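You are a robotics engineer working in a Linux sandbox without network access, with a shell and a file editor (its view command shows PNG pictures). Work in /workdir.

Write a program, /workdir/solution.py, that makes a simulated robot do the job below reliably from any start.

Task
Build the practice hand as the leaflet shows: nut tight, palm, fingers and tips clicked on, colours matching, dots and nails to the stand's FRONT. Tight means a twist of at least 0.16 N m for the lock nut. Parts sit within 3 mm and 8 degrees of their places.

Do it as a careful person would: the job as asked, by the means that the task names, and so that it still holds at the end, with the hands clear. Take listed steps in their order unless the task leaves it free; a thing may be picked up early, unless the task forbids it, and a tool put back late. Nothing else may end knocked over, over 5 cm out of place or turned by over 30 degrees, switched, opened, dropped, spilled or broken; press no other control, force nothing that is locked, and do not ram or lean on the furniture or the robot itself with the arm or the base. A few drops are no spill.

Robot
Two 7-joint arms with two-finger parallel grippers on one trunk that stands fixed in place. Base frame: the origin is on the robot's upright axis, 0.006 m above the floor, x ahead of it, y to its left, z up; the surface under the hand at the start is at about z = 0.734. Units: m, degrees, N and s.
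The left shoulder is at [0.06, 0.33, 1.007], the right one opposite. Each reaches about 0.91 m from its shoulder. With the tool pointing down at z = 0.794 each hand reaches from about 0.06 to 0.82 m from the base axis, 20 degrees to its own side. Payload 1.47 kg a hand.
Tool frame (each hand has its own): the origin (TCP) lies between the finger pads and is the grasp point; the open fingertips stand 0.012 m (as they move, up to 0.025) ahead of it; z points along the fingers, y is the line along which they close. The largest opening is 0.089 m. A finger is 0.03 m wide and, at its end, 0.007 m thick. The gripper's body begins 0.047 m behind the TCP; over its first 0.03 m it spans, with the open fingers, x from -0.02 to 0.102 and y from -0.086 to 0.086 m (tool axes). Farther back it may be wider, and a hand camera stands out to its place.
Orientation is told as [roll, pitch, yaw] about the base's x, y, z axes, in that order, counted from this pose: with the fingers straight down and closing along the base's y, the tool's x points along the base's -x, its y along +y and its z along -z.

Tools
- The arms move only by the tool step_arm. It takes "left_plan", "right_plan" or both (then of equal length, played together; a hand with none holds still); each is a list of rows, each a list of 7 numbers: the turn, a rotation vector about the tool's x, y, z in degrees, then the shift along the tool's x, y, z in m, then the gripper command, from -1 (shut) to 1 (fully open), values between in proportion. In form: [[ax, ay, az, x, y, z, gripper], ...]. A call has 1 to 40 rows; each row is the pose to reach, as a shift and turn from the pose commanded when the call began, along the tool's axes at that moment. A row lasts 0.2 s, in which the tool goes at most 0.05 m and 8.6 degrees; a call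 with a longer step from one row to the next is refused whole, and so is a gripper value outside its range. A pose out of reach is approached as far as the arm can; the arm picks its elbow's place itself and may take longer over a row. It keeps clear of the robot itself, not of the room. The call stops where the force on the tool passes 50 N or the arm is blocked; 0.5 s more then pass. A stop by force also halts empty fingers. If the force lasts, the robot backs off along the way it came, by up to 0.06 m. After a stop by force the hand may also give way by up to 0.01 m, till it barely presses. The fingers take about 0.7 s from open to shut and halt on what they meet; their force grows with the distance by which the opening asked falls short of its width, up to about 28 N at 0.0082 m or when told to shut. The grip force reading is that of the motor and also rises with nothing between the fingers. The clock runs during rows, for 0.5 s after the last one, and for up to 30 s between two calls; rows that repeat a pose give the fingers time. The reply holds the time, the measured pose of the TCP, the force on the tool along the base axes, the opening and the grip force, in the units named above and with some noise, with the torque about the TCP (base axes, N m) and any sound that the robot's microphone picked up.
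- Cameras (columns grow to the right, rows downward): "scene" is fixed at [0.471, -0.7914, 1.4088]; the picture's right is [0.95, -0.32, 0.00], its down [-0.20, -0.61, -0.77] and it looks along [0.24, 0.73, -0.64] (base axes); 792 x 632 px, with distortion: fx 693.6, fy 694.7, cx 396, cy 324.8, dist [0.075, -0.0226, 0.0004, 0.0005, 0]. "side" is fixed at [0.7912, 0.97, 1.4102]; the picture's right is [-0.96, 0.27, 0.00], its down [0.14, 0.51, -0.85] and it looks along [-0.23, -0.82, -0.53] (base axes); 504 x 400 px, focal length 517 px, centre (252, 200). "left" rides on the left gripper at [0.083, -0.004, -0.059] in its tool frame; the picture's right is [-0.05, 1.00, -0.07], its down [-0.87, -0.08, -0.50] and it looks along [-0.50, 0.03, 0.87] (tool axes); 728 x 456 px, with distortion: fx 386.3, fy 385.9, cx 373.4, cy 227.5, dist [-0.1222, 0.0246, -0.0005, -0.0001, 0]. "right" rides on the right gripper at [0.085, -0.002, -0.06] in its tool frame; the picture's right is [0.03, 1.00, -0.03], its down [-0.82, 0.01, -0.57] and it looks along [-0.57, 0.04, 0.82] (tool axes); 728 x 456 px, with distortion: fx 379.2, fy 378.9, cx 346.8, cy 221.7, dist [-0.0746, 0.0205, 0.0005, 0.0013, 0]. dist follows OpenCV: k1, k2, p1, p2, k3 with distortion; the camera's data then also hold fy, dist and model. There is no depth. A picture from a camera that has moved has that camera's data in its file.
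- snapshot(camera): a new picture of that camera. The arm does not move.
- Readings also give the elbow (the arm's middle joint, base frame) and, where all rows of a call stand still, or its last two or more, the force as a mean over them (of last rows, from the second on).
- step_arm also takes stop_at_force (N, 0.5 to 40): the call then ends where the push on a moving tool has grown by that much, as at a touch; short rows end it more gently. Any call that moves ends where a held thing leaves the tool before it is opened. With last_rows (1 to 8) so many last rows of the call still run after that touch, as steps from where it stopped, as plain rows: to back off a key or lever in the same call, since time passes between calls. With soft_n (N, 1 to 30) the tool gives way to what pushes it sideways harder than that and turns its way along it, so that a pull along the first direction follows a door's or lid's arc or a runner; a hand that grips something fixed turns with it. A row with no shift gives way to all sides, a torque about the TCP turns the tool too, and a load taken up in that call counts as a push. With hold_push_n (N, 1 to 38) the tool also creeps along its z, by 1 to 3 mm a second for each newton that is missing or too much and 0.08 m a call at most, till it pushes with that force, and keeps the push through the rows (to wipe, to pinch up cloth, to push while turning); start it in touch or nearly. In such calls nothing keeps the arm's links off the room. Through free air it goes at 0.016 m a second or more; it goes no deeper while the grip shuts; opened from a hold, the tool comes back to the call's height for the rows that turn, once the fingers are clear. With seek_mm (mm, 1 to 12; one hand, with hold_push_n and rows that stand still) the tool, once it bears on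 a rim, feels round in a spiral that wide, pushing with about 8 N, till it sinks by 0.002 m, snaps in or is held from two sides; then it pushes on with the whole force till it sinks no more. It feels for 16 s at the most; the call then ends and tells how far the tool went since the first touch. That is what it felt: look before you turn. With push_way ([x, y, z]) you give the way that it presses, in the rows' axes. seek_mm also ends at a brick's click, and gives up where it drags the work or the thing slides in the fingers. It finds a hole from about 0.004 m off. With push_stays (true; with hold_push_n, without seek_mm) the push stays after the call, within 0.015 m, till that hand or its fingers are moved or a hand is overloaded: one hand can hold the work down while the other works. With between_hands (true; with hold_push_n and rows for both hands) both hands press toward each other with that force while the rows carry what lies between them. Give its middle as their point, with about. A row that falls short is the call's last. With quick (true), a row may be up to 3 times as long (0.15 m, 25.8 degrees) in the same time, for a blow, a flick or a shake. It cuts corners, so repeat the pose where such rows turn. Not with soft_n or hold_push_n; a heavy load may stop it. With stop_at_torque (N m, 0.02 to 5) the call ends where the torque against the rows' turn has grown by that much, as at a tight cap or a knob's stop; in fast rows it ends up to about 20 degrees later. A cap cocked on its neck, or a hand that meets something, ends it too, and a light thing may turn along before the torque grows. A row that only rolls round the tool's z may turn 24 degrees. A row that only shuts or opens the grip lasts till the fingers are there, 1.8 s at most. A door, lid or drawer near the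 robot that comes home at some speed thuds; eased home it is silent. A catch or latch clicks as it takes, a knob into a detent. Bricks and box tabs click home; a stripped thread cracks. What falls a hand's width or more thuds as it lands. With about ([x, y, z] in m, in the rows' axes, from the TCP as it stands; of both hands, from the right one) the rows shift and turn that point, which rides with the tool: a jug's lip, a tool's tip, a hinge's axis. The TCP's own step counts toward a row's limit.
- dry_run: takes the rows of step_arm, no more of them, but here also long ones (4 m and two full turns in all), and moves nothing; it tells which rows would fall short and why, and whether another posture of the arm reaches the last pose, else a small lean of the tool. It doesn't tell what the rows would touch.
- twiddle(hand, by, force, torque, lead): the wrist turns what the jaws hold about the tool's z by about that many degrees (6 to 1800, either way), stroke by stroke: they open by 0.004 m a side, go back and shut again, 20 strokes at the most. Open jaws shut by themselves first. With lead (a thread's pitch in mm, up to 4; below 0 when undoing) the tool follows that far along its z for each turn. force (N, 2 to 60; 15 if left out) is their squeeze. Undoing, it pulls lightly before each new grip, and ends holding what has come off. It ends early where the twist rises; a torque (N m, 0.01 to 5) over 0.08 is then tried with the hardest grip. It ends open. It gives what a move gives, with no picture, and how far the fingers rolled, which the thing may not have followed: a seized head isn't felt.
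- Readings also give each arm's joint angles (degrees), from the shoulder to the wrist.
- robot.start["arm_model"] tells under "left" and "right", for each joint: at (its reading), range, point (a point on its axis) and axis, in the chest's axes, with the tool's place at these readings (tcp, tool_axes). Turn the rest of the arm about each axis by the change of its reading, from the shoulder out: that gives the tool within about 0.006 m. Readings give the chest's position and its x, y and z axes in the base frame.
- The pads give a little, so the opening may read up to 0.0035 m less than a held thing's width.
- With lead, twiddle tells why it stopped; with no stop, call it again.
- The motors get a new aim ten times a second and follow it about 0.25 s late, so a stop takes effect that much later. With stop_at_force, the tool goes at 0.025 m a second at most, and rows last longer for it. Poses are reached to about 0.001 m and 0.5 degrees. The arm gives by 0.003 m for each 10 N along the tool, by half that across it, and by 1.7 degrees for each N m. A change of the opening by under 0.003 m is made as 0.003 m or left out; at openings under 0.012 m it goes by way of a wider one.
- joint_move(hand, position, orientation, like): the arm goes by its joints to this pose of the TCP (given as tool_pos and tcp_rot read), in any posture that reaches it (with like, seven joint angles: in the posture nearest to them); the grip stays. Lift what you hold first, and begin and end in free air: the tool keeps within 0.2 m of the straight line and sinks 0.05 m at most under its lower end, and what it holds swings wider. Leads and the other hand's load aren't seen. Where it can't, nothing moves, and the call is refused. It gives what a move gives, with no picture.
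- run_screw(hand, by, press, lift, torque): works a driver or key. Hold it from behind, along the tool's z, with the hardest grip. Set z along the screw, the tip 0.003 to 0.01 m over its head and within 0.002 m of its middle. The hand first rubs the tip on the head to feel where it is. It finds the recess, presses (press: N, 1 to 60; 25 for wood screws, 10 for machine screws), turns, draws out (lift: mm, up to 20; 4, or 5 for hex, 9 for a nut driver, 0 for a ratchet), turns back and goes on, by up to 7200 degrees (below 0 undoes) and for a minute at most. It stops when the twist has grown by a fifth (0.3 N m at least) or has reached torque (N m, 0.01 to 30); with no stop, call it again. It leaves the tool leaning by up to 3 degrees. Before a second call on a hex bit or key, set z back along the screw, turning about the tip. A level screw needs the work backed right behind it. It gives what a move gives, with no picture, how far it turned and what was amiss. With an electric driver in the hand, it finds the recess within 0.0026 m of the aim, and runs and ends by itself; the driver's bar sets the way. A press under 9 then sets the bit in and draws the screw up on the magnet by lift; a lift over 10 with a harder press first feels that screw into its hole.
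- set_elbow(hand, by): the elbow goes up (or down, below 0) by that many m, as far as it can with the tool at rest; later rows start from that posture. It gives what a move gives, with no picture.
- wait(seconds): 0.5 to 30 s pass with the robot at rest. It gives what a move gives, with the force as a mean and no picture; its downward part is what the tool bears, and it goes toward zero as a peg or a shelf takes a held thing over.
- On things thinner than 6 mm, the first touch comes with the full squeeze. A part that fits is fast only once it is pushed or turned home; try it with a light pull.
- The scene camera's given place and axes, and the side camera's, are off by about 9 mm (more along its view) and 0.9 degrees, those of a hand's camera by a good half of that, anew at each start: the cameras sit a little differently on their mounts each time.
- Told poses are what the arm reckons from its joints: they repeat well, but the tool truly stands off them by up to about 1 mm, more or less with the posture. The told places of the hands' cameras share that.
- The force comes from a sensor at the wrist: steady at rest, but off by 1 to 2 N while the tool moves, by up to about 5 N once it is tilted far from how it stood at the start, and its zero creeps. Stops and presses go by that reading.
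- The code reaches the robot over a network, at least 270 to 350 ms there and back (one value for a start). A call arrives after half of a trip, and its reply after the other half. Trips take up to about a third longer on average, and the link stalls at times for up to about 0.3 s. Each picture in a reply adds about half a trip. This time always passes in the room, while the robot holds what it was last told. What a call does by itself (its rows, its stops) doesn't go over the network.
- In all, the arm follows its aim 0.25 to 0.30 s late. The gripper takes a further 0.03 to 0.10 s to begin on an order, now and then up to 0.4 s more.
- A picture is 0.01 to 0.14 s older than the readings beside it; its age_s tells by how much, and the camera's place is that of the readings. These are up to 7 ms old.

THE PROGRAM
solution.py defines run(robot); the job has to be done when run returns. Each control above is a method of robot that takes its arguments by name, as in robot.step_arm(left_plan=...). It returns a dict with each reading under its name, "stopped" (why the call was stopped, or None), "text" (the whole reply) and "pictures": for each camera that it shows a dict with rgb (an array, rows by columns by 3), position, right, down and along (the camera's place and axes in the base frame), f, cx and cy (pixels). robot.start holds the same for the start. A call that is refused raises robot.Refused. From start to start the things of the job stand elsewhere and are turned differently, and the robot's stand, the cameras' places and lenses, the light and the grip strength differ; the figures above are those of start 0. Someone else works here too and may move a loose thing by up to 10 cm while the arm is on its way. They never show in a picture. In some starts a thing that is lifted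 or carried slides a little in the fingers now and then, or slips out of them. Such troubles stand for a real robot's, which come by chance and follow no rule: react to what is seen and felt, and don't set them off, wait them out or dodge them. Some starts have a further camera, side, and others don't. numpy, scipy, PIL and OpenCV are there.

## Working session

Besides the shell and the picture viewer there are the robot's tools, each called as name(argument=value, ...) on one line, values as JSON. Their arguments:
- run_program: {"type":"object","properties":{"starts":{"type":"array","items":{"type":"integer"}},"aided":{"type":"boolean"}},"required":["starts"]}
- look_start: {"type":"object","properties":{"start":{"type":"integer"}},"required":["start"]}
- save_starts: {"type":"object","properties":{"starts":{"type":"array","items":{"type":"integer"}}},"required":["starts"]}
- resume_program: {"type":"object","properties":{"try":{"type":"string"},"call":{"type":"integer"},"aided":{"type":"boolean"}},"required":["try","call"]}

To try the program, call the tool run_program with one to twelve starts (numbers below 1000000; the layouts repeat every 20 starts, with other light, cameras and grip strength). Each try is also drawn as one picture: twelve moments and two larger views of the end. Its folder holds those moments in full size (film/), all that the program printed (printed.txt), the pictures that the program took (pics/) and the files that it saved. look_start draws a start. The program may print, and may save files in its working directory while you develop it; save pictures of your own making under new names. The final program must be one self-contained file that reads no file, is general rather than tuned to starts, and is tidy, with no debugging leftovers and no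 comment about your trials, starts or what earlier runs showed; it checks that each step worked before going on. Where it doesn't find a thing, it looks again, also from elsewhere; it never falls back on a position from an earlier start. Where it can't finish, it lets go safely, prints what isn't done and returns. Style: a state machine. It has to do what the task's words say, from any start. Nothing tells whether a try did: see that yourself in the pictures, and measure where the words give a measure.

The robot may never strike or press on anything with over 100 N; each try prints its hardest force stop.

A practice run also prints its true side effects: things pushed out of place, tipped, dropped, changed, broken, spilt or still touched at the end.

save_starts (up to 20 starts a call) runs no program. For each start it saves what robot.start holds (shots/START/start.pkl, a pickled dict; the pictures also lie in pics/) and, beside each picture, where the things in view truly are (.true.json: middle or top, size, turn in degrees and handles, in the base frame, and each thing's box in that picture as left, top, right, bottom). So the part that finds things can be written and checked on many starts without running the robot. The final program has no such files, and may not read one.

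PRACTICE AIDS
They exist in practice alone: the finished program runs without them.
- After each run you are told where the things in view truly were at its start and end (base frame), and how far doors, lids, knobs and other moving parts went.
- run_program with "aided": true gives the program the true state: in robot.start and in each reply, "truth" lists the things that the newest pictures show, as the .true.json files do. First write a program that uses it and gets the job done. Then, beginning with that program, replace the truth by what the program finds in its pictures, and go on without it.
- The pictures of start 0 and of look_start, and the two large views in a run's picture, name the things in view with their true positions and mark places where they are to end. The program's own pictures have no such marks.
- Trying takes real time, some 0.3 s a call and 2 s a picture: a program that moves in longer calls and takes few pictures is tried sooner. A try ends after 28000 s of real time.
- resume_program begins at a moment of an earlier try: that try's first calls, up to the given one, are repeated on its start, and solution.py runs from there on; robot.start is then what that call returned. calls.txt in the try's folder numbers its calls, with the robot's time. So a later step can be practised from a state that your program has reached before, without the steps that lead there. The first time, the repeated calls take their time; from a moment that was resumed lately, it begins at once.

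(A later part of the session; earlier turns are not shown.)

```bash
cd /workdir; cat src/d_*.py src/h_*.py src/i_*.py
```

```text
# ---------------------------------------------------------------- the robot

FULL_OPEN = 88.8
GIVE, TWIST_GIVE = np.array([0.15, 0.15, 0.3]), 1.7  # mm for each N, degrees for each N m
TOOL_DOWN = np.diag([-1.0, 1.0, -1.0])


def fingertip(opening):
    """How far the fingertips stand ahead of the TCP; they swing on 55 mm links."""
    return np.sqrt(55 ** 2 - (opening / 2 - 9) ** 2) - 30


@lru_cache(maxsize=None)
def gripper_boxes(narrow, wide):
    """Boxes (low and high corner, tool axes) that hold the gripper between two openings; pads first."""
    far, near, y0, y1 = fingertip(max(narrow, min(wide, 18))), fingertip(wide), narrow / 2, wide / 2
    jaw = [((-16, y0, near - 39), (16, y1 + 6.6, far)),
           ((-9, y0 + 6, near - 41), (9, y1 + 13, far - 10)),
           ((-16, y0 + 4, -47), (16, y1 + 18, far - 39)),
           ((-8, y0 + 4, near - 70), (8, y1 + 31, far - 47)),
           ((-8, 20, -85), (8, 51 + 0.78 * y1, far - 58 - 0.35 * y0))]
    mirrored = [((a[0], -b[1], a[2]), (b[0], -a[1], b[2])) for a, b in jaw]
    body = [((-24, -51, -82), (38, 51, -46)), ((-38, -53, -175), (38, 53, -82)),
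            ((-55, -19, -120), (-30, 19, -80)), ((30, -7, -125), (66, 7, -93)),
            ((66, -20, -105), (112, 20, -54))]
    return np.array([b for pair in zip(jaw, mirrored) for b in pair] + body, float)


@lru_cache(maxsize=None)
def gripper_shape(opening, with_camera=True):
    boxes = gripper_boxes(opening, opening)
    return Shape([Solid(None, box(*b.T)) for b in (boxes if with_camera else boxes[:-2])])


def open_pads_shape():
    """The outline of the open jaws, exact enough to tell where a hand camera sits."""
    end, y, t = fingertip(FULL_OPEN), FULL_OPEN / 2, np.radians([0, 30, 60, 90])
    x, z = np.r_[12.15 + 3.85 * np.cos(t), 16], np.r_[end - 3.85 * (1 - np.sin(t)), end - 36]
    solids = []
    for side in (1, -1):
        layers = [np.c_[flip * x * (1 - bevel / 16), np.full(5, side * (y + depth)), z - bevel]
                  for depth, bevel in ((0.1, 1.15), (2.4, 0), (6.85, 0)) for flip in (1, -1)]
        solids += [Solid("black", *layers),
                   Solid("black", box((-9.3, 9.3), (side * (y + 6), side * (y + 12.9)), (end - 41, end - 10.3))),
                   Solid(None, box((-18, 18), (side * (y - 1), side * (y + 25)), (end - 70, end - 33)))]
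    return Shape(solids)


class Trouble(Exception):
    """A step did not go as planned."""


class Kinematics:
    """Forward and inverse kinematics of one arm."""

    UPPER, FORE, HAND = np.array([[52.5, 0, 293], [-77.5, 0, 342.5], [-76, 0, 246.9]])
    FLANGE = np.diag([-1.0, -1.0, 1.0])
    STRETCH = 645.0

    def __init__(self, model, chest):
        self.shoulder = (np.array(chest) + model["point"][0]) * 1e3
        self.low, self.high = np.array(model["range"]).T
        self.sense = np.where(np.arange(7) % 2, 1, np.sign(model["axis"][0][2]))
        self.zeros = np.zeros(7)

    def forward(self, joints):
        """The tool's pose, and the places of the elbow, the forearm's bend, the wrist and the hand's back."""
        q = np.moveaxis((joints + self.zeros) * self.sense, -1, 0)
        upper = rot(2, q[0]) @ rot(1, q[1]) @ rot(2, q[2])
        fore = upper @ rot(1, q[3])
        hand = fore @ rot(2, q[4]) @ rot(1, q[5])
        elbow = self.shoulder + upper @ self.UPPER
        wrist = elbow + fore @ self.FORE
        links = [elbow, elbow + fore @ [-77.5, 0, 110], wrist, wrist + hand @ [-76, 0, 0], wrist + hand @ [-76, 0, 60]]
        return pose(hand @ rot(2, q[6]) @ self.FLANGE, wrist + hand @ self.HAND), np.stack(links, -2)

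    def told(self, joints):
        """The tool's pose as the robot reckons it, not knowing its joints' zero errors."""
        return self.forward(joints - self.zeros)[0]

    def correction(self, joints):
        return inv(self.told(joints)) @ self.forward(joints)[0]

    def stretch(self, T):
        """The least distance from the shoulder at which the wrist can be for a pose."""
        x, y, z = (self.shoulder - T[:3, 3]) @ T[:3, :3]
        return np.hypot(np.hypot(x, y) + self.HAND[0], z + self.HAND[2])

    def postures(self, T):
        """Joint angles that reach a pose, one set for each of many angles of the last joint."""
        if self.stretch(T) > self.STRETCH:
            return np.zeros((0, 7))
        q7 = np.repeat(np.arange(-171.0, 172, 2), 2)
        hand = T[:3, :3] @ self.FLANGE @ rot(2, -q7)
        wrist = T[:3, 3] - hand @ self.HAND - self.shoulder
        span, way = norm(wrist), unit(wrist)
        a, b = norm(self.UPPER), norm(self.FORE)
        with np.errstate(invalid="ignore"):
            q4 = np.degrees(np.arccos((span ** 2 - a * a - b * b) / (2 * a * b))) + angle_between(self.UPPER, self.FORE)
            local = self.UPPER + rot(1, q4) @ self.FORE
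            lean = heading((local[:, 2], local[:, 0]))
            wx, wz = (way * hand[:, :, 0]).sum(1), (way * hand[:, :, 2]).sum(1)
            swing = np.degrees(np.arccos(np.cos(np.radians(q4 - lean)) / np.hypot(wx, wz)))
            q6 = wrap(heading((wz, -wx)) + swing * np.resize([1, -1], len(q7)))
        good = np.isfinite(q6) & (span < self.STRETCH)
        q4, q6, q7, hand, way, lean = (v[good] for v in (q4, q6, q7, hand, way, lean))
        hinge = unit(np.cross(way, (hand @ rot(1, -q6))[:, :, 2]))
        upper = np.stack([np.cross(hinge, way), hinge, way], 2) @ rot(1, -lean)
        fore = upper @ rot(1, q4)
        q5 = heading(((hinge * hand[:, :, 1]).sum(1), -(fore[:, :, 0] * hand[:, :, 1]).sum(1)))
        q1, q3 = heading(upper[:, :2, 2].T), heading((-upper[:, 2, 0], upper[:, 2, 1]))
        q2 = np.degrees(np.arccos(np.clip(upper[:, 2, 2], -1, 1)))
        both = np.r_[np.c_[q1, q2, q3, q4, q5, q6, q7], np.c_[wrap(q1 + 180), -q2, wrap(q3 + 180), q4, q5, q6, q7]]
        both = both * self.sense - self.zeros
        return both[self.allowed(both)]

    def allowed(self, joints):
        return ((joints > self.low + 8) & (joints < self.high - 8)).all(-1)

    def strain(self, joints):
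        """How awkward postures are: near a joint's end, stretched, or with the elbow low."""
        used = (2 * joints - self.low - self.high) / (self.high - self.low)
        elbow = self.forward(joints)[1][..., 0, 2] - self.shoulder[2]
        return (used ** 6).sum(-1) + (np.maximum(55 - joints[..., 3], 0) / 20) ** 2 + (300 - elbow) / 300

    def nudged(self, joints, offset):
        """The nearest posture that has the TCP shifted by offset, however the tool then points."""
        goal = self.forward(joints)[0][:3, 3] + offset
        for _ in range(6):
            here, *moved = self.forward(joints + np.r_[np.zeros((1, 7)), np.eye(7)])[0][:, :3, 3]
            slope = moved - here
            joints = joints + slope @ np.linalg.solve(slope.T @ slope + np.eye(3), goal - here)
        return np.clip(joints, self.low + 9, self.high - 9)


class Rig:
    """The robot's controls, its latest readings and what it was last told."""

    def __init__(self, robot):
        self.robot, self.reading, self.swaying, self.clicks = robot, robot.start, False, 0
        self.arms = {h: Kinematics(robot.start["arm_model"][h], robot.start["chest position"]) for h in HANDS}
        self.asked = {h: self.opening(h) for h in HANDS}
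        self.commanded = {h: self.told(h) for h in HANDS}

    def call(self, control, **arguments):
        try:
            reply = getattr(self.robot, control)(**arguments)
        except self.robot.Refused as refusal:
            raise Trouble(f"{control} was refused: {refusal}") from None
        if "left_tool_pos" in reply:
            self.reading, self.swaying = reply, control == "joint_move"
        self.clicks += any(sound in str(reply.get("heard")) for sound in ("snap", "click"))
        return reply

    def settle(self):
        if self.swaying:
            self.call("wait", seconds=0.5)

    def told(self, hand):
        R = Rotation.from_euler("xyz", self.reading[f"{hand}_tcp_rot"], degrees=True).as_matrix()
        return pose(R @ TOOL_DOWN, np.array(self.reading[f"{hand}_tool_pos"]) * 1e3)

    def tool(self, hand):
        return self.told(hand) @ self.arms[hand].correction(self.joints(hand))

    def joints(self, hand):
        return np.array(self.reading[f"{hand}_joint angles"])

    def opening(self, hand):
        return self.reading[f"{hand}_gripper_width"] * 1e3

    def force(self, hand):
        return np.array(self.reading[f"{hand}_ft_force"])

    def torque(self, hand, point):
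        """The torque on the tool about a point, in N m."""
        lever = (self.tool(hand)[:3, 3] - point) / 1e3
        return np.array(self.reading[f"{hand}_torque"]) + np.cross(lever, self.force(hand))

    def play(self, hand, steps, **options):
        """Runs rows, given as steps from the pose last commanded."""
        grip = float(np.clip(2 * self.asked[hand] / FULL_OPEN - 1, -1, 1))
        rows = [[*turn_of(step).tolist(), *(step[:3, 3] / 1e3).tolist(), grip] for step in steps]
        reply = self.call("step_arm", **{f"{hand}_plan": rows}, **options)
        strayed = reply["stopped"] or options.keys() & {"hold_push_n", "soft_n"}
        self.commanded[hand] = self.told(hand) if strayed else self.commanded[hand] @ steps[-1]
        return reply

    def glide(self, hand, *goals, pace=20.0, **options):
        """Moves the tool along straight lines through the goals, by pace mm a row."""
        back = inv(self.commanded[hand] @ self.arms[hand].correction(self.joints(hand)))
        steps = []
        for A, B in itertools.pairwise([WORLD] + [back @ goal for goal in goals]):
            distance, angle = apart(A, B)
            count = int(max(distance / pace, angle / 8)) + 1
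            steps += [blend(A, B, (i + 1) / count) for i in range(count)]
        while True:
            reply = self.play(hand, steps[:40], **options)
            if reply["stopped"] or len(steps) <= 40:
                return reply
            steps = [inv(steps[39]) @ step for step in steps[40:]]

    def lean(self, hand, force, point):
        """Adds a force to what the tool exerts at a point, by aiming as much farther as the arm gives."""
        tool = self.tool(hand)
        force, lever = force @ tool[:3, :3], apply(inv(tool), point) / 1e3
        step = pose(turn(TWIST_GIVE * np.cross(lever, force)), GIVE * force)
        return self.play(hand, [blend(WORLD, step, share) for share in (0.33, 0.67, 1, 1, 1)])

    def jaws(self, hand, opening):
        self.asked[hand] = opening
        return self.play(hand, [WORLD])

    def swing(self, hand, joints):
        T = self.arms[hand].told(joints)
        angles = Rotation.from_matrix(T[:3, :3] @ TOOL_DOWN).as_euler("xyz", degrees=True)
        reply = self.call("joint_move", hand=hand, position=(T[:3, 3] / 1e3).tolist(),
                          orientation=angles.tolist(), like=joints.tolist())
        self.commanded[hand] = self.told(hand) if reply["stopped"] else T
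        return reply


# ---------------------------------------------------------------- the work place

def zone(*corners):
    return Solid(None, *corners)


TABLE_EDGE = BOARD_Y[0] - 61
UNSEEN = Shape([zone(box((250, 1500), (-1500, 1500), (0, 895))), zone(box((885, 1500), (-1500, 1500), (0, 1100)))])
OFF_LIMITS = Shape(dict(
    board=zone(box(BOARD_X, BOARD_Y, (-50, 0))),
    table=zone(box((-1000, 1000), (TABLE_EDGE, 900), (-700, -BOARD_THICK))),
    tub=zone(box((-900, -428), (-190, 260), (-50, 78)), box((-900, -470), (-150, 200), (145,))),
    towel=zone(box((490, 900), (-190, 200), (-50, 0)), box((540, 900), (-190, 200), (65,))),
    leaflet=zone(box((-480, 300), (177, 600), (-50, -8)), box((-480, 300), (290, 600), (320,)))).values())
TRUNK = Shape([zone(box((-200, 110), (-240, 240), (0, 1030)))])


class Bench:
    """What is known of the work place: the board, the stand, the parts and the room that the arms keep out of."""

    def __init__(self, parts):
        self.parts, self.board, self.stand, self.surveyed = parts, None, None, False

    def loose(self):
        """The shapes and poses of the parts that lie about."""
        return [(p.shape, p.pose) for p in self.parts if p.pose is not None and p.stage is Stage.LOOSE]

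    def things(self, but=()):
        """The shapes and poses of all that stands on the table."""
        fixed = [] if self.board is None else [(STAND, self.stand), (PINS, self.board)]
        return fixed + [(p.shape, p.pose) for p in self.parts if p.pose is not None and p not in but]

    def built(self):
        """The stand with the parts that are known to sit on it, as one shape."""
        return joined([(STAND, WORLD)] + [(p.shape, inv(self.stand) @ p.pose) for p in self.parts if p.stage is Stage.CHECKED])

    def move_stand(self, T):
        for part in self.parts:
            if part.stage >= Stage.MOUNTED:
                part.pose = T @ inv(self.stand) @ part.pose
        self.stand = T

    def seat(self, part):
        return (part.parent.pose if part.parent else self.stand) @ part.seat

    def summit(self):
        """The height of the highest point of what is built so far."""
        return max([self.stand[2, 3] + ROD_TOP] + [p.pose[2, 3] + p.shape.height for p in self.parts if p.stage >= Stage.MOUNTED])

    def ground(self, points):
        """The height of the stand's foot, the board or the table under points."""
        x, y, _ = np.moveaxis(apply(inv(self.board), points), -1, 0)
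        outside = np.max([BOARD_X[0] - x, x - BOARD_X[1], BOARD_Y[0] - y, y - BOARD_Y[1]], 0)
        on_foot = norm(points[..., :2] - self.stand[:2, 3]) < FOOT_RADIUS - 2
        return self.board[2, 3] - BOARD_THICK * (outside > 0) + FOOT_TOP * on_foot

    def room(self, points):
        """The least distance of points from the zones that are off limits."""
        zones = [(TRUNK, WORLD), (UNSEEN, WORLD) if self.board is None else (OFF_LIMITS, self.board)]
        return min(solid.distance(local).min() for shape, T in zones
                   for local in [apply(inv(T), points)] for solid in shape.solids)


# ---------------------------------------------------------------- moving about

LINK_RADIUS = 55.0
SIGHT = unit([-0.42, 0, 0.91])


@dataclass
class Hold:
    """A part in the jaws, with its pose in the tool's axes."""
    part: "Part"
    pose: np.ndarray
    width: float


def box_gaps(boxes, points):
    """The distance from each box to the nearest of the points."""
    d = np.maximum(boxes[:, None, 0] - points, points - boxes[:, None, 1])
    return (norm(np.maximum(d, 0)) + np.minimum(d.max(-1), 0)).min(1, initial=1e3)


def box_corners(boxes):
    return boxes[:, list(itertools.product((0, 1), repeat=3)), np.arange(3)]


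class Mover:
    """Takes the arms from posture to posture, clear of the work and of each other."""

    def __init__(self, rig, bench):
        self.rig, self.bench = rig, bench
        self.holds, self.trails = dict.fromkeys(HANDS), {hand: [] for hand in HANDS}
        self.homes = {hand: self.home_posture(hand) for hand in HANDS}

    def home_posture(self, hand):
        arm = self.rig.arms[hand]
        postures = arm.postures(pose(frame([0.6, 0, -1], X), arm.shoulder * [1, 1.2, 1] + [400, 0, 90]))
        return postures[np.argmin(arm.strain(postures) + abs(postures[:, [2, 6]]).sum(1) / 200)]

    def check_hold(self, hand):
        hold = self.holds[hand]
        if hold and self.rig.opening(hand) < 0.6 * hold.width:
            self.holds[hand], hold.part.last_seen = None, self.rig.tool(hand)[:3, 3]
            self.rig.jaws(hand, hold.width)
            raise Trouble(f"the {hold.part.name} slipped out of the jaws")

    def held_pose(self, hand):
        return self.rig.tool(hand) @ self.holds[hand].pose

    def tool_for(self, hand, T, any_yaw):
        """The tool's pose that gives the held part the pose T; with any_yaw it is turned no more than need be."""
        if any_yaw:
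            now = self.held_pose(hand)[:3, :3]
            T = pose(turn_onto(now @ T[2, :3], Z) @ now, T[:3, 3])
        return T @ inv(self.holds[hand].pose)

    def links(self, hand, joints):
        """The tool's pose, and the centres of balls that hold the arm."""
        arm = self.rig.arms[hand]
        T, (elbow, bend, wrist, back, neck) = arm.forward(joints)
        return T, np.vstack([np.linspace(arm.shoulder, elbow, 5), (elbow + bend) / 2, np.linspace(bend, wrist, 6), back, neck])

    def boxes(self, hand, opening=None):
        hold = self.holds[hand]
        opening = round(self.rig.opening(hand) if opening is None else opening)
        if hold is None:
            return gripper_boxes(opening, opening)
        corners = apply(hold.pose, hold.part.shape.corners)
        return np.r_[gripper_boxes(opening, opening), [[corners.min(0), corners.max(0)]]]

    def gauge(self, hand, opening=None, beside=None):
        """A function that tells an arm's clearance in a posture, beside the other arm as it stands or is given."""
        boxes, other = self.boxes(hand, opening), OTHER[hand]
        corners = box_corners(boxes).reshape(-1, 3)
        low, high = corners.min(0) - 40, corners.max(0) + 40
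        there, balls = self.links(other, self.rig.joints(other) if beside is None else beside)
        things = self.bench.things() + [(gripper_shape(round(self.rig.opening(other))), there)]
        if self.holds[other]:
            things.append((self.holds[other].part.shape, there @ self.holds[other].pose))
        cloud = np.vstack([apply(T, shape.sketch) for shape, T in things])

        def clearance(joints):
            T, own = self.links(hand, joints)
            local = apply(inv(T), cloud)
            return min(box_gaps(boxes, local[((local > low) & (local < high)).all(1)]).min(),
                       box_gaps(boxes, apply(inv(T), balls)).min() - LINK_RADIUS - 10,
                       cdist(own, cloud).min() - LINK_RADIUS, cdist(own, balls).min() - 2 * LINK_RADIUS - 15,
                       self.bench.room(apply(T, corners)), self.bench.room(own[3:]) - LINK_RADIUS,
                       3 * (box_gaps(boxes, apply(inv(T), own[:10])).min() - LINK_RADIUS))
        return clearance

    def passable(self, hand, start, end, clearance, ends):
        """Whether the arm can swing straight from one posture to another; near the ends it may pass closer."""
        arm = self.rig.arms[hand]
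        way = np.linspace(start, end, int(abs(end - start).max() / 2) + 8)
        places = arm.forward(way)[0][:, :3, 3]
        if (norm(places - np.linspace(places[0], places[-1], len(way))).max() > 160
                or places[:, 2].min() < min(places[0, 2], places[-1, 2]) - 35):
            return False
        needed = np.minimum(np.min([gap + 0.2 * norm(places - place) for place, gap in ends], 0), 28)
        return all(clearance(way[i]) > needed[i] for i in np.argsort(np.arange(len(way)) * 0.618 % 1)[::-1])

    def waypoints(self, hand, start, goal, extra):
        """Postures by which an arm may go: where it has been, above and behind the straight way, and some at random."""
        arm = self.rig.arms[hand]
        first, last = arm.forward(np.array([start, goal]))[0]
        nodes = [self.homes[hand], *self.trails[hand][-5:-1], arm.nudged(start, -70 * first[:3, 2]), arm.nudged(goal, -70 * last[:3, 2])]
        steps = itertools.product((0, 0.3, 0.5, 0.7, 1), (50 * Z, 120 * Z, 230 * Z, 100 * (Z - X), 330 * Z - 80 * X), [0])
        strays = zip(DICE.random(extra), DICE.normal(130 * Z - 50 * X, 80, (extra, 3)), DICE.normal(0, 20, (extra, 7)))
        for share, step, bend in (*steps, *strays):
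            between = start + share * (goal - start) + bend
            nodes.append(arm.nudged(between, blend(first, last, share)[:3, 3] + step - arm.forward(between)[0][:3, 3]))
        return nodes

    def route(self, hand, goal, extra=0):
        """The postures by which the arm gets to the goal, or None. A part is best carried low over the board."""
        arm, start, clearance = self.rig.arms[hand], self.rig.joints(hand), self.gauge(hand)
        ends = [(arm.forward(q)[0][:3, 3], min(clearance(q), 8) - 2) for q in (start, goal)]
        if self.passable(hand, start, goal, clearance, ends):
            return [goal]
        nodes = [start, goal] + [q for q in self.waypoints(hand, start, goal, extra) if clearance(q) > 10]
        _, depth, height = apply(WORLD if self.bench.board is None else inv(self.bench.board), arm.forward(np.array(nodes))[0][:, :3, 3]).T
        peril = bool(self.holds[hand]) * (height / 5 + np.maximum(BOARD_Y[0] + 30 - depth, 0))
        cost = cdist(nodes, nodes, "chebyshev") + 20 + 30 * arm.strain(np.array(nodes)) + peril
        while True:
            before = dijkstra(cost, indices=0, return_predecessors=True)[1]
            if before[1] < 0:
                return None
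            path = [1]
            while path[0]:
                path.insert(0, before[path[0]])
            for i, j in itertools.pairwise(path):
                if not self.passable(hand, nodes[i], nodes[j], clearance, ends):
                    cost[i, j] = cost[j, i] = 0
                    break
            else:
                return [nodes[i] for i in path[1:]]

    def is_at(self, hand, posture):
        return abs(posture - self.rig.joints(hand)).max() < 12 and max(apart(self.rig.tool(hand), self.links(hand, posture)[0])) < 3

    def travel(self, hand, goal, route=None):
        if self.is_at(hand, goal):
            return
        other = OTHER[hand]
        route = route or self.route(hand, goal) or self.route(hand, goal, 40)
        if route is None and not self.holds[other] and (way_home := self.route(other, self.homes[other], 40)):
            self.travel(other, self.homes[other], way_home)
            route = self.route(hand, goal, 80)
        if route is None:
            raise Trouble(f"no free way for the {hand} arm")
        for posture in route:
            self.sweep_to(hand, posture)
            self.trails[hand].append(self.rig.joints(hand))

    def sweep_to(self, hand, goal):
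        """Swings straight to a posture, in stretches so short that the robot takes no way of its own."""
        start = self.rig.joints(hand)
        tools = self.rig.arms[hand].forward(np.linspace(start, goal, 9))[0]
        turned = sum(apart(A, B)[1] for A, B in itertools.pairwise(tools))
        for posture in np.linspace(start, goal, int(max(abs(goal - start).max() / 40, turned / 50)) + 2)[1:]:
            stopped = self.rig.swing(hand, posture)["stopped"]
            self.check_hold(hand)
            if stopped:
                raise Trouble(f"the {hand} arm was stopped: {stopped}")

    def park(self, hand):
        self.travel(hand, self.homes[hand])

    def posture(self, hand, *poses, near=None):
        """The easiest posture at the first pose from which the arm can go on through the others, and its cost."""
        arm, later, cost = self.rig.arms[hand], None, 0
        for T in reversed(poses):
            postures = arm.postures(T)
            if not len(postures):
                return None, np.inf
            if later is not None:
                step = cdist(postures, later, "chebyshev")
                cost = (cost + np.where(step < 35, step / 30, np.inf)).min(1)
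            later, cost = postures, cost + arm.strain(postures) / len(poses)
        cost += abs(later - (self.rig.joints(hand) if near is None else near)).max(1) / 150
        return (later[cost.argmin()] if np.isfinite(cost.min()) else None), cost.min()

    def viewpoint(self, hand, target, way, distance, rolls=range(0, 360, 30)):
        """The easiest free posture in which a hand's camera looks at a target along a way, and its cost."""
        options, clearance = [], self.gauge(hand)
        upright = frame(way, Z + 0.3 * unit(target - self.rig.arms[hand].shoulder))
        for roll in rolls:
            R = upright @ rot(2, roll) @ frame(SIGHT, X).T
            options.append(self.posture(hand, pose(R, target - distance * unit(way) - R @ [84, 0, -60])))
        for posture, cost in sorted(options, key=itemgetter(1)):
            if posture is not None and clearance(posture) > 14:
                return posture, cost
        return None, np.inf


def downward(azimuth, slope):
    """The direction that runs along an azimuth and so many degrees below the level."""
    return rot(2, azimuth) @ rot(1, slope) @ X
```

```bash
cd /workdir; cat src/l_*.py src/m_*.py src/p_*.py
```

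```text
# ---------------------------------------------------------------- grasps

SIDEWAYS, DEPTHS = np.arange(-32, 33.0), np.arange(-20, 37.0)
MARGIN, PAD_CORNER = 1.8, 3.85
PICK_SPARE, RELEASE_SPARE, LIFT = 12, 6, 40
FIRM, LIGHT = 0.55, 0.25


class Approach:
    """One way in which the jaws can come at a handle; how deep and how far sideways they go is still open."""

    def __init__(self, shape, handle, roll, tilt):
        self.handle, R = handle, rot(2, roll) @ rot(1, tilt) @ TOOL_DOWN
        span = shape.cloud[shape.cloud[:, 2] <= handle.points[:, 2].max()] @ R[:, 1]
        self.width = np.ptp(span)
        self.base = pose(R, handle.points.mean(0) + R @ [0, (span.max() + span.min()) / 2, -fingertip(self.width)])
        self.askew = shape.keyed * abs(np.sin(np.radians(2 * roll)))

    @cached_property
    def cover(self):
        """How well the pads cover the handle, for each of the SIDEWAYS and DEPTHS."""
        x, _, z = ((self.handle.points - self.handle.points.mean(0)) @ self.base[:3, :3]).T
        covered = within(SIDEWAYS[:, None] - x, -13, 13, 2) @ within(DEPTHS - z[:, None], 3, 34, 2)
        return np.minimum(covered / self.handle.enough, 1) - 0.002 * np.hypot(SIDEWAYS[:, None], DEPTHS - 12)


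@lru_cache(maxsize=2)
def approaches(shape):
    return [Approach(shape, h, roll, tilt) for h in shape.handles for roll in h.rolls for tilt in h.tilts]


@dataclass
class Grasp:
    """The tool's pose in a part's axes, the part's width between the jaws, and how far back they are clear of it."""
    pose: np.ndarray
    width: float
    back: float
    merit: float


class Site:
    """A part in one pose, with what stands around it. The part comes or goes from rise above."""

    def __init__(self, bench, part, T, spare, rise=LIFT, things=None):
        self.bench, self.pose, self.spare, self.rise, self.shape = bench, T, spare, rise, part.shape
        floor = grid(*[np.arange(-54, 55, 3)] * 2).reshape(-1, 3) + apply(T, part.shape.middle)
        floor[:, 2] = bench.ground(floor)
        self.level = floor[:, 2].min()
        things = bench.things([part]) if things is None else things
        around = apply(inv(T), np.vstack([apply(P, s.cloud) for s, P in things] + [floor[floor[:, 2] > self.level]]))
        self.around, self.known = around[norm(around) < 230], {}

    def ground_depths(self, approach, boxes):
        T = self.pose @ approach.base
        pads, rest = np.split(apply(T, box_corners(boxes)).reshape(-1, 3), [16])
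        rest = rest[apply(inv(self.bench.board), rest + 8 * T[:3, 2])[:, 1] > TABLE_EDGE]
        rounding = PAD_CORNER * (abs(T[2, 0]) + abs(T[2, 2]) - np.hypot(T[2, 0], T[2, 2]))
        gap = min(pads[:, 2].min() + rounding - self.level, (rest[:, 2] - self.bench.ground(rest)).min(initial=1e3) - 2)
        return (gap - MARGIN + SIDEWAYS * T[2, 0]) / max(-T[2, 2], 0.01)

    def depths(self, approach):
        """How deep the jaws can come in freely, for each of the SIDEWAYS."""
        if approach not in self.known:
            boxes = gripper_boxes(round(approach.width), round(approach.width + self.spare))
            limit = self.ground_depths(approach, boxes)
            if limit.max() > DEPTHS[0]:
                own, around = (apply(inv(approach.base), points) for points in (self.shape.cloud, self.around))
                own[:, 1] = np.maximum(abs(own[:, 1]) - MARGIN - 0.3, 0)
                x, y, z = np.r_[own, around].T.copy()
                for low, high in boxes + [[-MARGIN], [MARGIN]]:
                    near = (y > low[1]) & (y < high[1]) & (x > low[0] - 32) & (x < high[0] + 32) & (z < high[2] + 40)
                    off = x[near, None] - SIDEWAYS
                    first = np.where((off > low[0]) & (off < high[0]), z[near, None], 1e3).min(0, initial=1e3)
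                    limit = np.minimum(limit, first - high[2])
            self.known[approach] = limit
        return self.known[approach]

    def poses(self, grasp):
        """The tool's poses before the part, at it, and with the part raised."""
        T = self.pose @ grasp.pose
        return [T @ shift(-grasp.back * Z), T, shift(self.rise * Z) @ T]


def best_grasp(approach, sites, least):
    """The best grasp of an approach that is free at all the sites and covers enough, or None."""
    limit = np.inf
    for site in sites:
        limit = np.minimum(limit, site.depths(approach))
        free = (DEPTHS <= limit[:, None]) & (approach.cover > least)
        if not free.any():
            return None
    slack = np.clip(ndimage.minimum_filter1d(limit, 5)[:, None] - DEPTHS, -2, 3)
    merit = np.where(free, approach.cover + 0.02 * slack, -1)
    i, j = np.unravel_index(merit.argmax(), merit.shape)
    G = approach.base @ shift([SIDEWAYS[i], 0, DEPTHS[j]])
    inside = fingertip(approach.width) - apply(inv(G), sites[0].shape.corners)[:, 2].min()
    slant = abs((sites[0].pose @ G)[2, 1])
    return Grasp(G, approach.width, inside + 18, merit[i, j] - 0.12 * approach.askew - 0.4 * slant)


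# ---------------------------------------------------------------- planning how a part gets to its seat

@dataclass
class Move:
    """One hand takes a part, starting from a posture, and brings it to a goal."""
    hand: str
    grasp: Grasp
    posture: np.ndarray
    goal: Site
    cost: float


@dataclass
class Plan:
    """The next move, which ends on the seat, on the board, or where the other hand takes the part over."""
    move: Move
    seats: bool = False
    takeover: Move = None
    meeting: np.ndarray = None


def free_spots(bench, part, ys, most):
    """Places on the board, well apart, where a part is clear of other things and near both arms."""
    spots = apply(bench.board, grid(range(-330, 331, 10), ys).reshape(-1, 3))
    taken = np.vstack([apply(T, shape.sketch) for shape, T in bench.things([part])])
    room = cdist(spots[:, :2], taken[:, :2]).min(1)
    merit = np.minimum(room, 60) - 0.06 * norm(spots[:, :2] - [400, 60]) + 4 * part.setbacks * DICE.random(len(spots))
    merit[room < 14 + 0.8 * part.shape.radius] = -np.inf
    for _ in range(most):
        if np.isfinite(merit.max()):
            yield spots[merit.argmax()]
            merit[norm(spots - spots[merit.argmax()]) < 70] = -np.inf


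def ups(shape, rests):
    """The directions in a shape that may point up as it lies in some of its rests."""
    rolls = (0, 180) if shape is PALM else range(0, 360, 5)
    return [(rot(0, tilt) @ rot(2, roll))[2] for tilt, _ in rests for roll in rolls]


def lying_sites(bench, part, up):
    """For a few free spots, the part resting there at several turns, with a direction of it up."""
    shape, R = part.shape, frame(up, X + 0.1 * Y).T
    laid = pose(R, -R @ shape.middle * [1, 1, 0] - (shape.corners @ up).min() * Z)
    for spot in free_spots(bench, part, range(round(shape.radius) - 100, 40, 10), 4):
        yield [Site(bench, part, pose(rot(2, yaw), spot) @ laid, PICK_SPARE) for yaw in range(0, 360, 40)]


def resting_site(mover, hand):
    """Where a hand can lay its part down, however that sits in the jaws."""
    hold = mover.holds[hand]
    shape, gripper = hold.part.shape, apply(inv(hold.pose), gripper_shape(round(hold.width)).corners)
    up = max(ups(shape, shape.rests), key=lambda up: min((gripper @ up).min() - (shape.corners @ up).min(), 1) + 0.5 * up[2])
    for sites in lying_sites(mover.bench, hold.part, up):
        costs = [mover.posture(hand, shift(s.rise * Z) @ s.pose @ inv(hold.pose), s.pose @ inv(hold.pose))[1] for s in sites]
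        if np.isfinite(min(costs)):
            return sites[np.argmin(costs)]
    raise Trouble(f"no place to lay the {hold.part.name} down")


class Planner:
    """Plans for one part where it now lies. After setbacks it also chooses what is not quite the best."""

    def __init__(self, mover, part):
        self.mover, self.bench, self.arms, self.part = mover, mover.bench, mover.rig.arms, part
        self.gauges = {}
        self.here = Site(self.bench, part, part.pose, PICK_SPARE)
        seat = self.bench.seat(part)
        self.seats = [Site(self.bench, part, seat @ pose(rot(2, yaw)), RELEASE_SPARE, self.bench.summit() + 16 - seat[2, 3])
                      for yaw in ([0] if part.shape.keyed else range(0, 360, 40))]

    def reach(self, hand, poses, opening, near, beside=None):
        """The posture at the first of some poses and its cost, if the arm is free all along them."""
        posture, cost = self.mover.posture(hand, *poses, near=near)
        if posture is None:
            return None, np.inf
        beside = self.mover.homes[OTHER[hand]] if beside is None else beside
        key = hand, round(opening), tuple(beside)
        if key not in self.gauges:
            self.gauges[key] = self.mover.gauge(hand, opening, beside)
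        balls = self.mover.links(hand, posture)[1][8:] + poses[1][:3, 3] - poses[0][:3, 3]
        corners = apply(poses[1], box_corners(gripper_boxes(round(opening), round(opening))[2:]))
        if min(self.bench.room(corners), self.bench.room(balls) - LINK_RADIUS, self.gauges[key](posture)) < 2:
            return None, np.inf
        crouch = max(self.bench.board[2, 3] + 150 - balls[:, 2].min(), 0) / 30
        return posture, cost + crouch + max(max(self.arms[hand].stretch(T) for T in poses) - 590, 0) / 20

    def grasps(self, sites, least, hands=HANDS, reached=slice(None)):
        """The hands and grasps that may suit the sites, the most promising first, each with a rough cost."""
        options = []
        for approach in approaches(self.part.shape):
            tools = [site.pose @ approach.base for site in sites[reached]]
            if max(T[2, 2] for T in tools) > 0.05:
                continue
            stretch = {hand: max(self.arms[hand].stretch(T) for T in tools) for hand in hands}
            grasp = min(stretch.values()) < 655 and best_grasp(approach, sites, least)
            if grasp:
                grasp.merit += 0.025 * min(self.part.setbacks, 5) * DICE.normal()
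                options += [(max(stretch[hand] - 560, 0) / 40 - 5 * grasp.merit, hand, grasp)
                            for hand in hands if stretch[hand] < 655]
        return [option[1:] for option in sorted(options, key=itemgetter(0))]

    def moves(self, source, goal, least, first):
        """Possible moves from one site to another. The site named first is the one that is asked about most often."""
        for hand, grasp in self.grasps([first, source, goal], least):
            posture, cost = self.reach(hand, source.poses(grasp), grasp.width + PICK_SPARE, self.mover.homes[hand])
            if posture is not None:
                cost += self.reach(hand, goal.poses(grasp)[::-1], grasp.width, posture)[1]
                if np.isfinite(cost):
                    yield Move(hand, grasp, posture, goal, cost - 5 * grasp.merit)

    def best_move(self, source, goals, least):
        found = [move for goal in goals for move in itertools.islice(
            self.moves(source, goal, least, source if source is self.here else goal), 5)]
        return min(found, key=lambda move: move.cost, default=None)

    def by_standing(self):
        """A plan that stands the part on the board so that it can be seated from there.

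        Near the table's edge even a level gripper has room to do that.
        """
        options = []
        for spot in (*free_spots(self.bench, self.part, range(-70, 41, 10), 3), *free_spots(self.bench, self.part, (-108, -100), 5)):
            for yaw in range(-180, 180, 20):
                site = Site(self.bench, self.part, pose(self.bench.board[:3, :3] @ rot(2, yaw), spot), PICK_SPARE)
                move = self.best_move(self.here, [site], LIGHT)
                onward = move and self.best_move(site, self.seats[:1], FIRM)
                if onward or move and self.part.pose[2, 2] < 0.9:
                    options.append((move.cost + (onward.cost if onward else 4) + (yaw / 180) ** 2, move))
            if any(cost < 0 for cost, _ in options):
                break
        return options and Plan(min(options, key=itemgetter(0))[1])

    def by_moving_closer(self):
        """A plan that lays the part, as it lies, in a free place near the arms."""
        shape = self.part.shape
        for sites in lying_sites(self.bench, self.part, max(ups(shape, shape.rests[:2]), key=self.part.pose[2, :3].dot)):
            move = norm(apply(sites[0].pose, shape.middle) - self.part.centre) > 40 and self.best_move(self.here, sites, LIGHT)
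            if move:
                return Plan(move)
        return None

    def meeting(self, giver, given, taken):
        """The postures in which one hand offers the part and the other waits before it, and their cost."""
        taker, options = OTHER[giver], []
        for x, way, roll in itertools.product((-130, 130), BEARINGS[::3], range(0, 360, 45)):
            R = frame(way, X) @ rot(2, roll)
            T = pose(R, apply(self.bench.board, [x, -50, 150]) - R @ self.part.shape.middle)
            offer, take = T @ given.pose, T @ taken.pose
            stretches = np.array([self.arms[giver].stretch(offer), self.arms[taker].stretch(take)])
            if max(offer[2, 2], take[2, 2]) < 0.1 and stretches.max() < 610:
                options.append((abs(stretches - 450).max(), offer, take))
        for _, offer, take in sorted(options, key=itemgetter(0)):
            first, cost = self.reach(giver, [offer, offer @ shift(-given.back * Z)], given.width, self.mover.homes[giver])
            if first is not None:
                second, more = self.reach(taker, [take @ shift(-taken.back * Z), take], taken.width + 2 * PICK_SPARE,
                                          self.mover.homes[taker], first)
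                if second is not None:
                    yield first, second, cost + more

    def by_handing_over(self):
        """A plan in which one hand picks the part up and the other takes it from there to the seat."""
        plans = []
        for giver, given in self.grasps([self.here], FIRM)[:12]:
            posture, cost = self.reach(giver, self.here.poses(given), given.width + PICK_SPARE, self.mover.homes[giver])
            if posture is None:
                continue
            taker, gripper = OTHER[giver], gripper_shape(round(given.width + RELEASE_SPARE))
            held = shift(1e3 * Z) @ self.here.pose
            aloft = Site(self.bench, self.part, held, 2 * PICK_SPARE,
                         things=[(gripper, held @ given.pose @ shift(step)) for step in (5 * X, -5 * X, -30 * Z)])
            onward = ((seat, taken, self.reach(taker, seat.poses(taken)[::-1], taken.width, self.mover.homes[taker])[1])
                      for seat in self.seats for _, taken in self.grasps([seat, aloft], FIRM, [taker], slice(1)))
            for seat, taken, more in itertools.islice((o for o in onward if np.isfinite(o[2])), 4):
                for first, second, effort in itertools.islice(self.meeting(giver, given, taken), 4):
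                    total = cost + more + effort + abs(first - posture).max() / 150 - 5 * (given.merit + taken.merit)
                    plans.append(Plan(Move(giver, given, posture, aloft, total), False, Move(taker, taken, second, seat, 0), first))
        return min(plans, key=lambda plan: plan.move.cost, default=None)

    def on_its_seat(self):
        """A move that grips the part where it sits on its seat."""
        move = self.best_move(self.here, [self.here], LIGHT)
        if move is None:
            raise Trouble(f"no way to grip the {self.part.name} on its seat")
        return move

    def plan(self):
        move = self.best_move(self.here, self.seats, FIRM)
        plan = Plan(move, seats=True) if move else self.by_standing() or self.by_handing_over() or self.by_moving_closer()
        if plan is None:
            raise Trouble(f"no way to grip the {self.part.name}")
        return plan


# ---------------------------------------------------------------- the job

MOST_SETBACKS = 15
PLACE_TOLERANCE, TURN_TOLERANCE = 3, 8


class State(Enum):
    CHOOSE = auto()
    SURVEY = auto()
    LOCATE = auto()
    PICK = auto()
    SET_DOWN = auto()
    HAND_OVER = auto()
    PUT_ON = auto()
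    FASTEN = auto()
    CHECK = auto()
    RECOVER = auto()
    FINISH = auto()
    DONE = auto()


class Job:
    """The state machine. Each state is a method of its name that returns the next state, or raises Trouble."""

    def __init__(self, robot):
        self.bench = Bench(make_kit())
        self.mover = Mover(Rig(robot), self.bench)
        self.eyes = Eyes(self.mover)
        self.hands = Hands(self.eyes)
        self.part, self.plan, self.move, self.onlookers = None, None, None, ()
        self.off_seat = set()

    def run(self):
        state = State.CHOOSE
        while state is not State.DONE:
            try:
                state = getattr(self, state.name.lower())()
            except (Trouble, ValueError, cv2.error) as trouble:
                print(f"{state.name.lower()}: {trouble}")
                self.part.setbacks += 1
                state = State.RECOVER if self.part.setbacks < MOST_SETBACKS + 3 else State.FINISH

    def choose(self):
        self.part = next((part for part in self.bench.parts if part.stage < Stage.CHECKED), None)
        if self.part is None or self.part.setbacks >= MOST_SETBACKS:
            return State.FINISH
        return State.LOCATE if self.bench.surveyed else State.SURVEY

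    def survey(self):
        self.eyes.survey(DICE.uniform(-50, 50, 3) * [1, 1, 0] * min(self.part.setbacks, 1))
        self.bench.surveyed = True
        return State.CHOOSE

    def locate(self):
        part, self.onlookers = self.part, ()
        if part.pose is None and part.last_seen is not None:
            self.eyes.search(part)
        if part.pose is None:
            part.setbacks += 1
            return State.SURVEY
        if part.stage is Stage.LOOSE:
            self.eyes.inspect(part)
            return State.PICK
        self.eyes.review(part)
        return State.FASTEN if part.stage is Stage.MOUNTED else State.CHECK

    def pick(self):
        self.plan = Planner(self.mover, self.part).plan()
        self.move = self.plan.move
        self.hands.pick(self.part, self.move)
        return State.PUT_ON if self.plan.seats else State.HAND_OVER if self.plan.takeover else State.SET_DOWN

    def set_down(self):
        self.hands.set_down(self.move.hand, self.move.goal)
        self.part.moves += 1
        self.part.setbacks += self.part.moves > 2
        return State.CHOOSE

    def hand_over(self):
        self.hands.hand_over(self.plan)
        self.move = self.plan.takeover
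        return State.PUT_ON

    def put_on(self):
        self.onlookers = self.hands.put_on(self.move.hand, self.move.goal)
        return State.FASTEN

    def fasten(self):
        if self.part.shape is NUT:
            self.onlookers = ()
            self.hands.tighten(self.part)
        else:
            self.hands.push_home(self.part)
        self.part.stage = Stage.FAST
        return State.CHECK

    def check(self):
        """A part that is seen off its seat is fastened once more. If that doesn't help, it is named at the end."""
        distance, angle = self.eyes.review(self.part, self.onlookers)
        if distance < PLACE_TOLERANCE and angle < TURN_TOLERANCE:
            self.off_seat.discard(self.part)
        elif self.part not in self.off_seat:
            self.off_seat.add(self.part)
            self.part.stage = Stage.MOUNTED
            raise Trouble(f"the {self.part.name} is {distance:.1f} mm and {angle:.0f} degrees off its seat")
        self.part.pose, self.part.stage = self.bench.seat(self.part), Stage.CHECKED
        return State.CHOOSE

    def recover(self):
        if self.bench.board is not None:
            for hand in sorted(HANDS, key=lambda hand: self.mover.holds[hand] is not None):
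                self.hands.withdraw(hand)
        return State.CHOOSE

    def finish(self):
        for step, hand in itertools.product((self.hands.let_go, self.mover.park), HANDS):
            try:
                step(hand)
            except Trouble as trouble:
                print(f"finish: {trouble}")
        left = [part.name for part in self.bench.parts if part.stage < Stage.CHECKED or part in self.off_seat]
        print("Not done: " + ", ".join(left) if left else "The practice hand is built.")
        return State.DONE


def run(robot):
    Job(robot).run()
```

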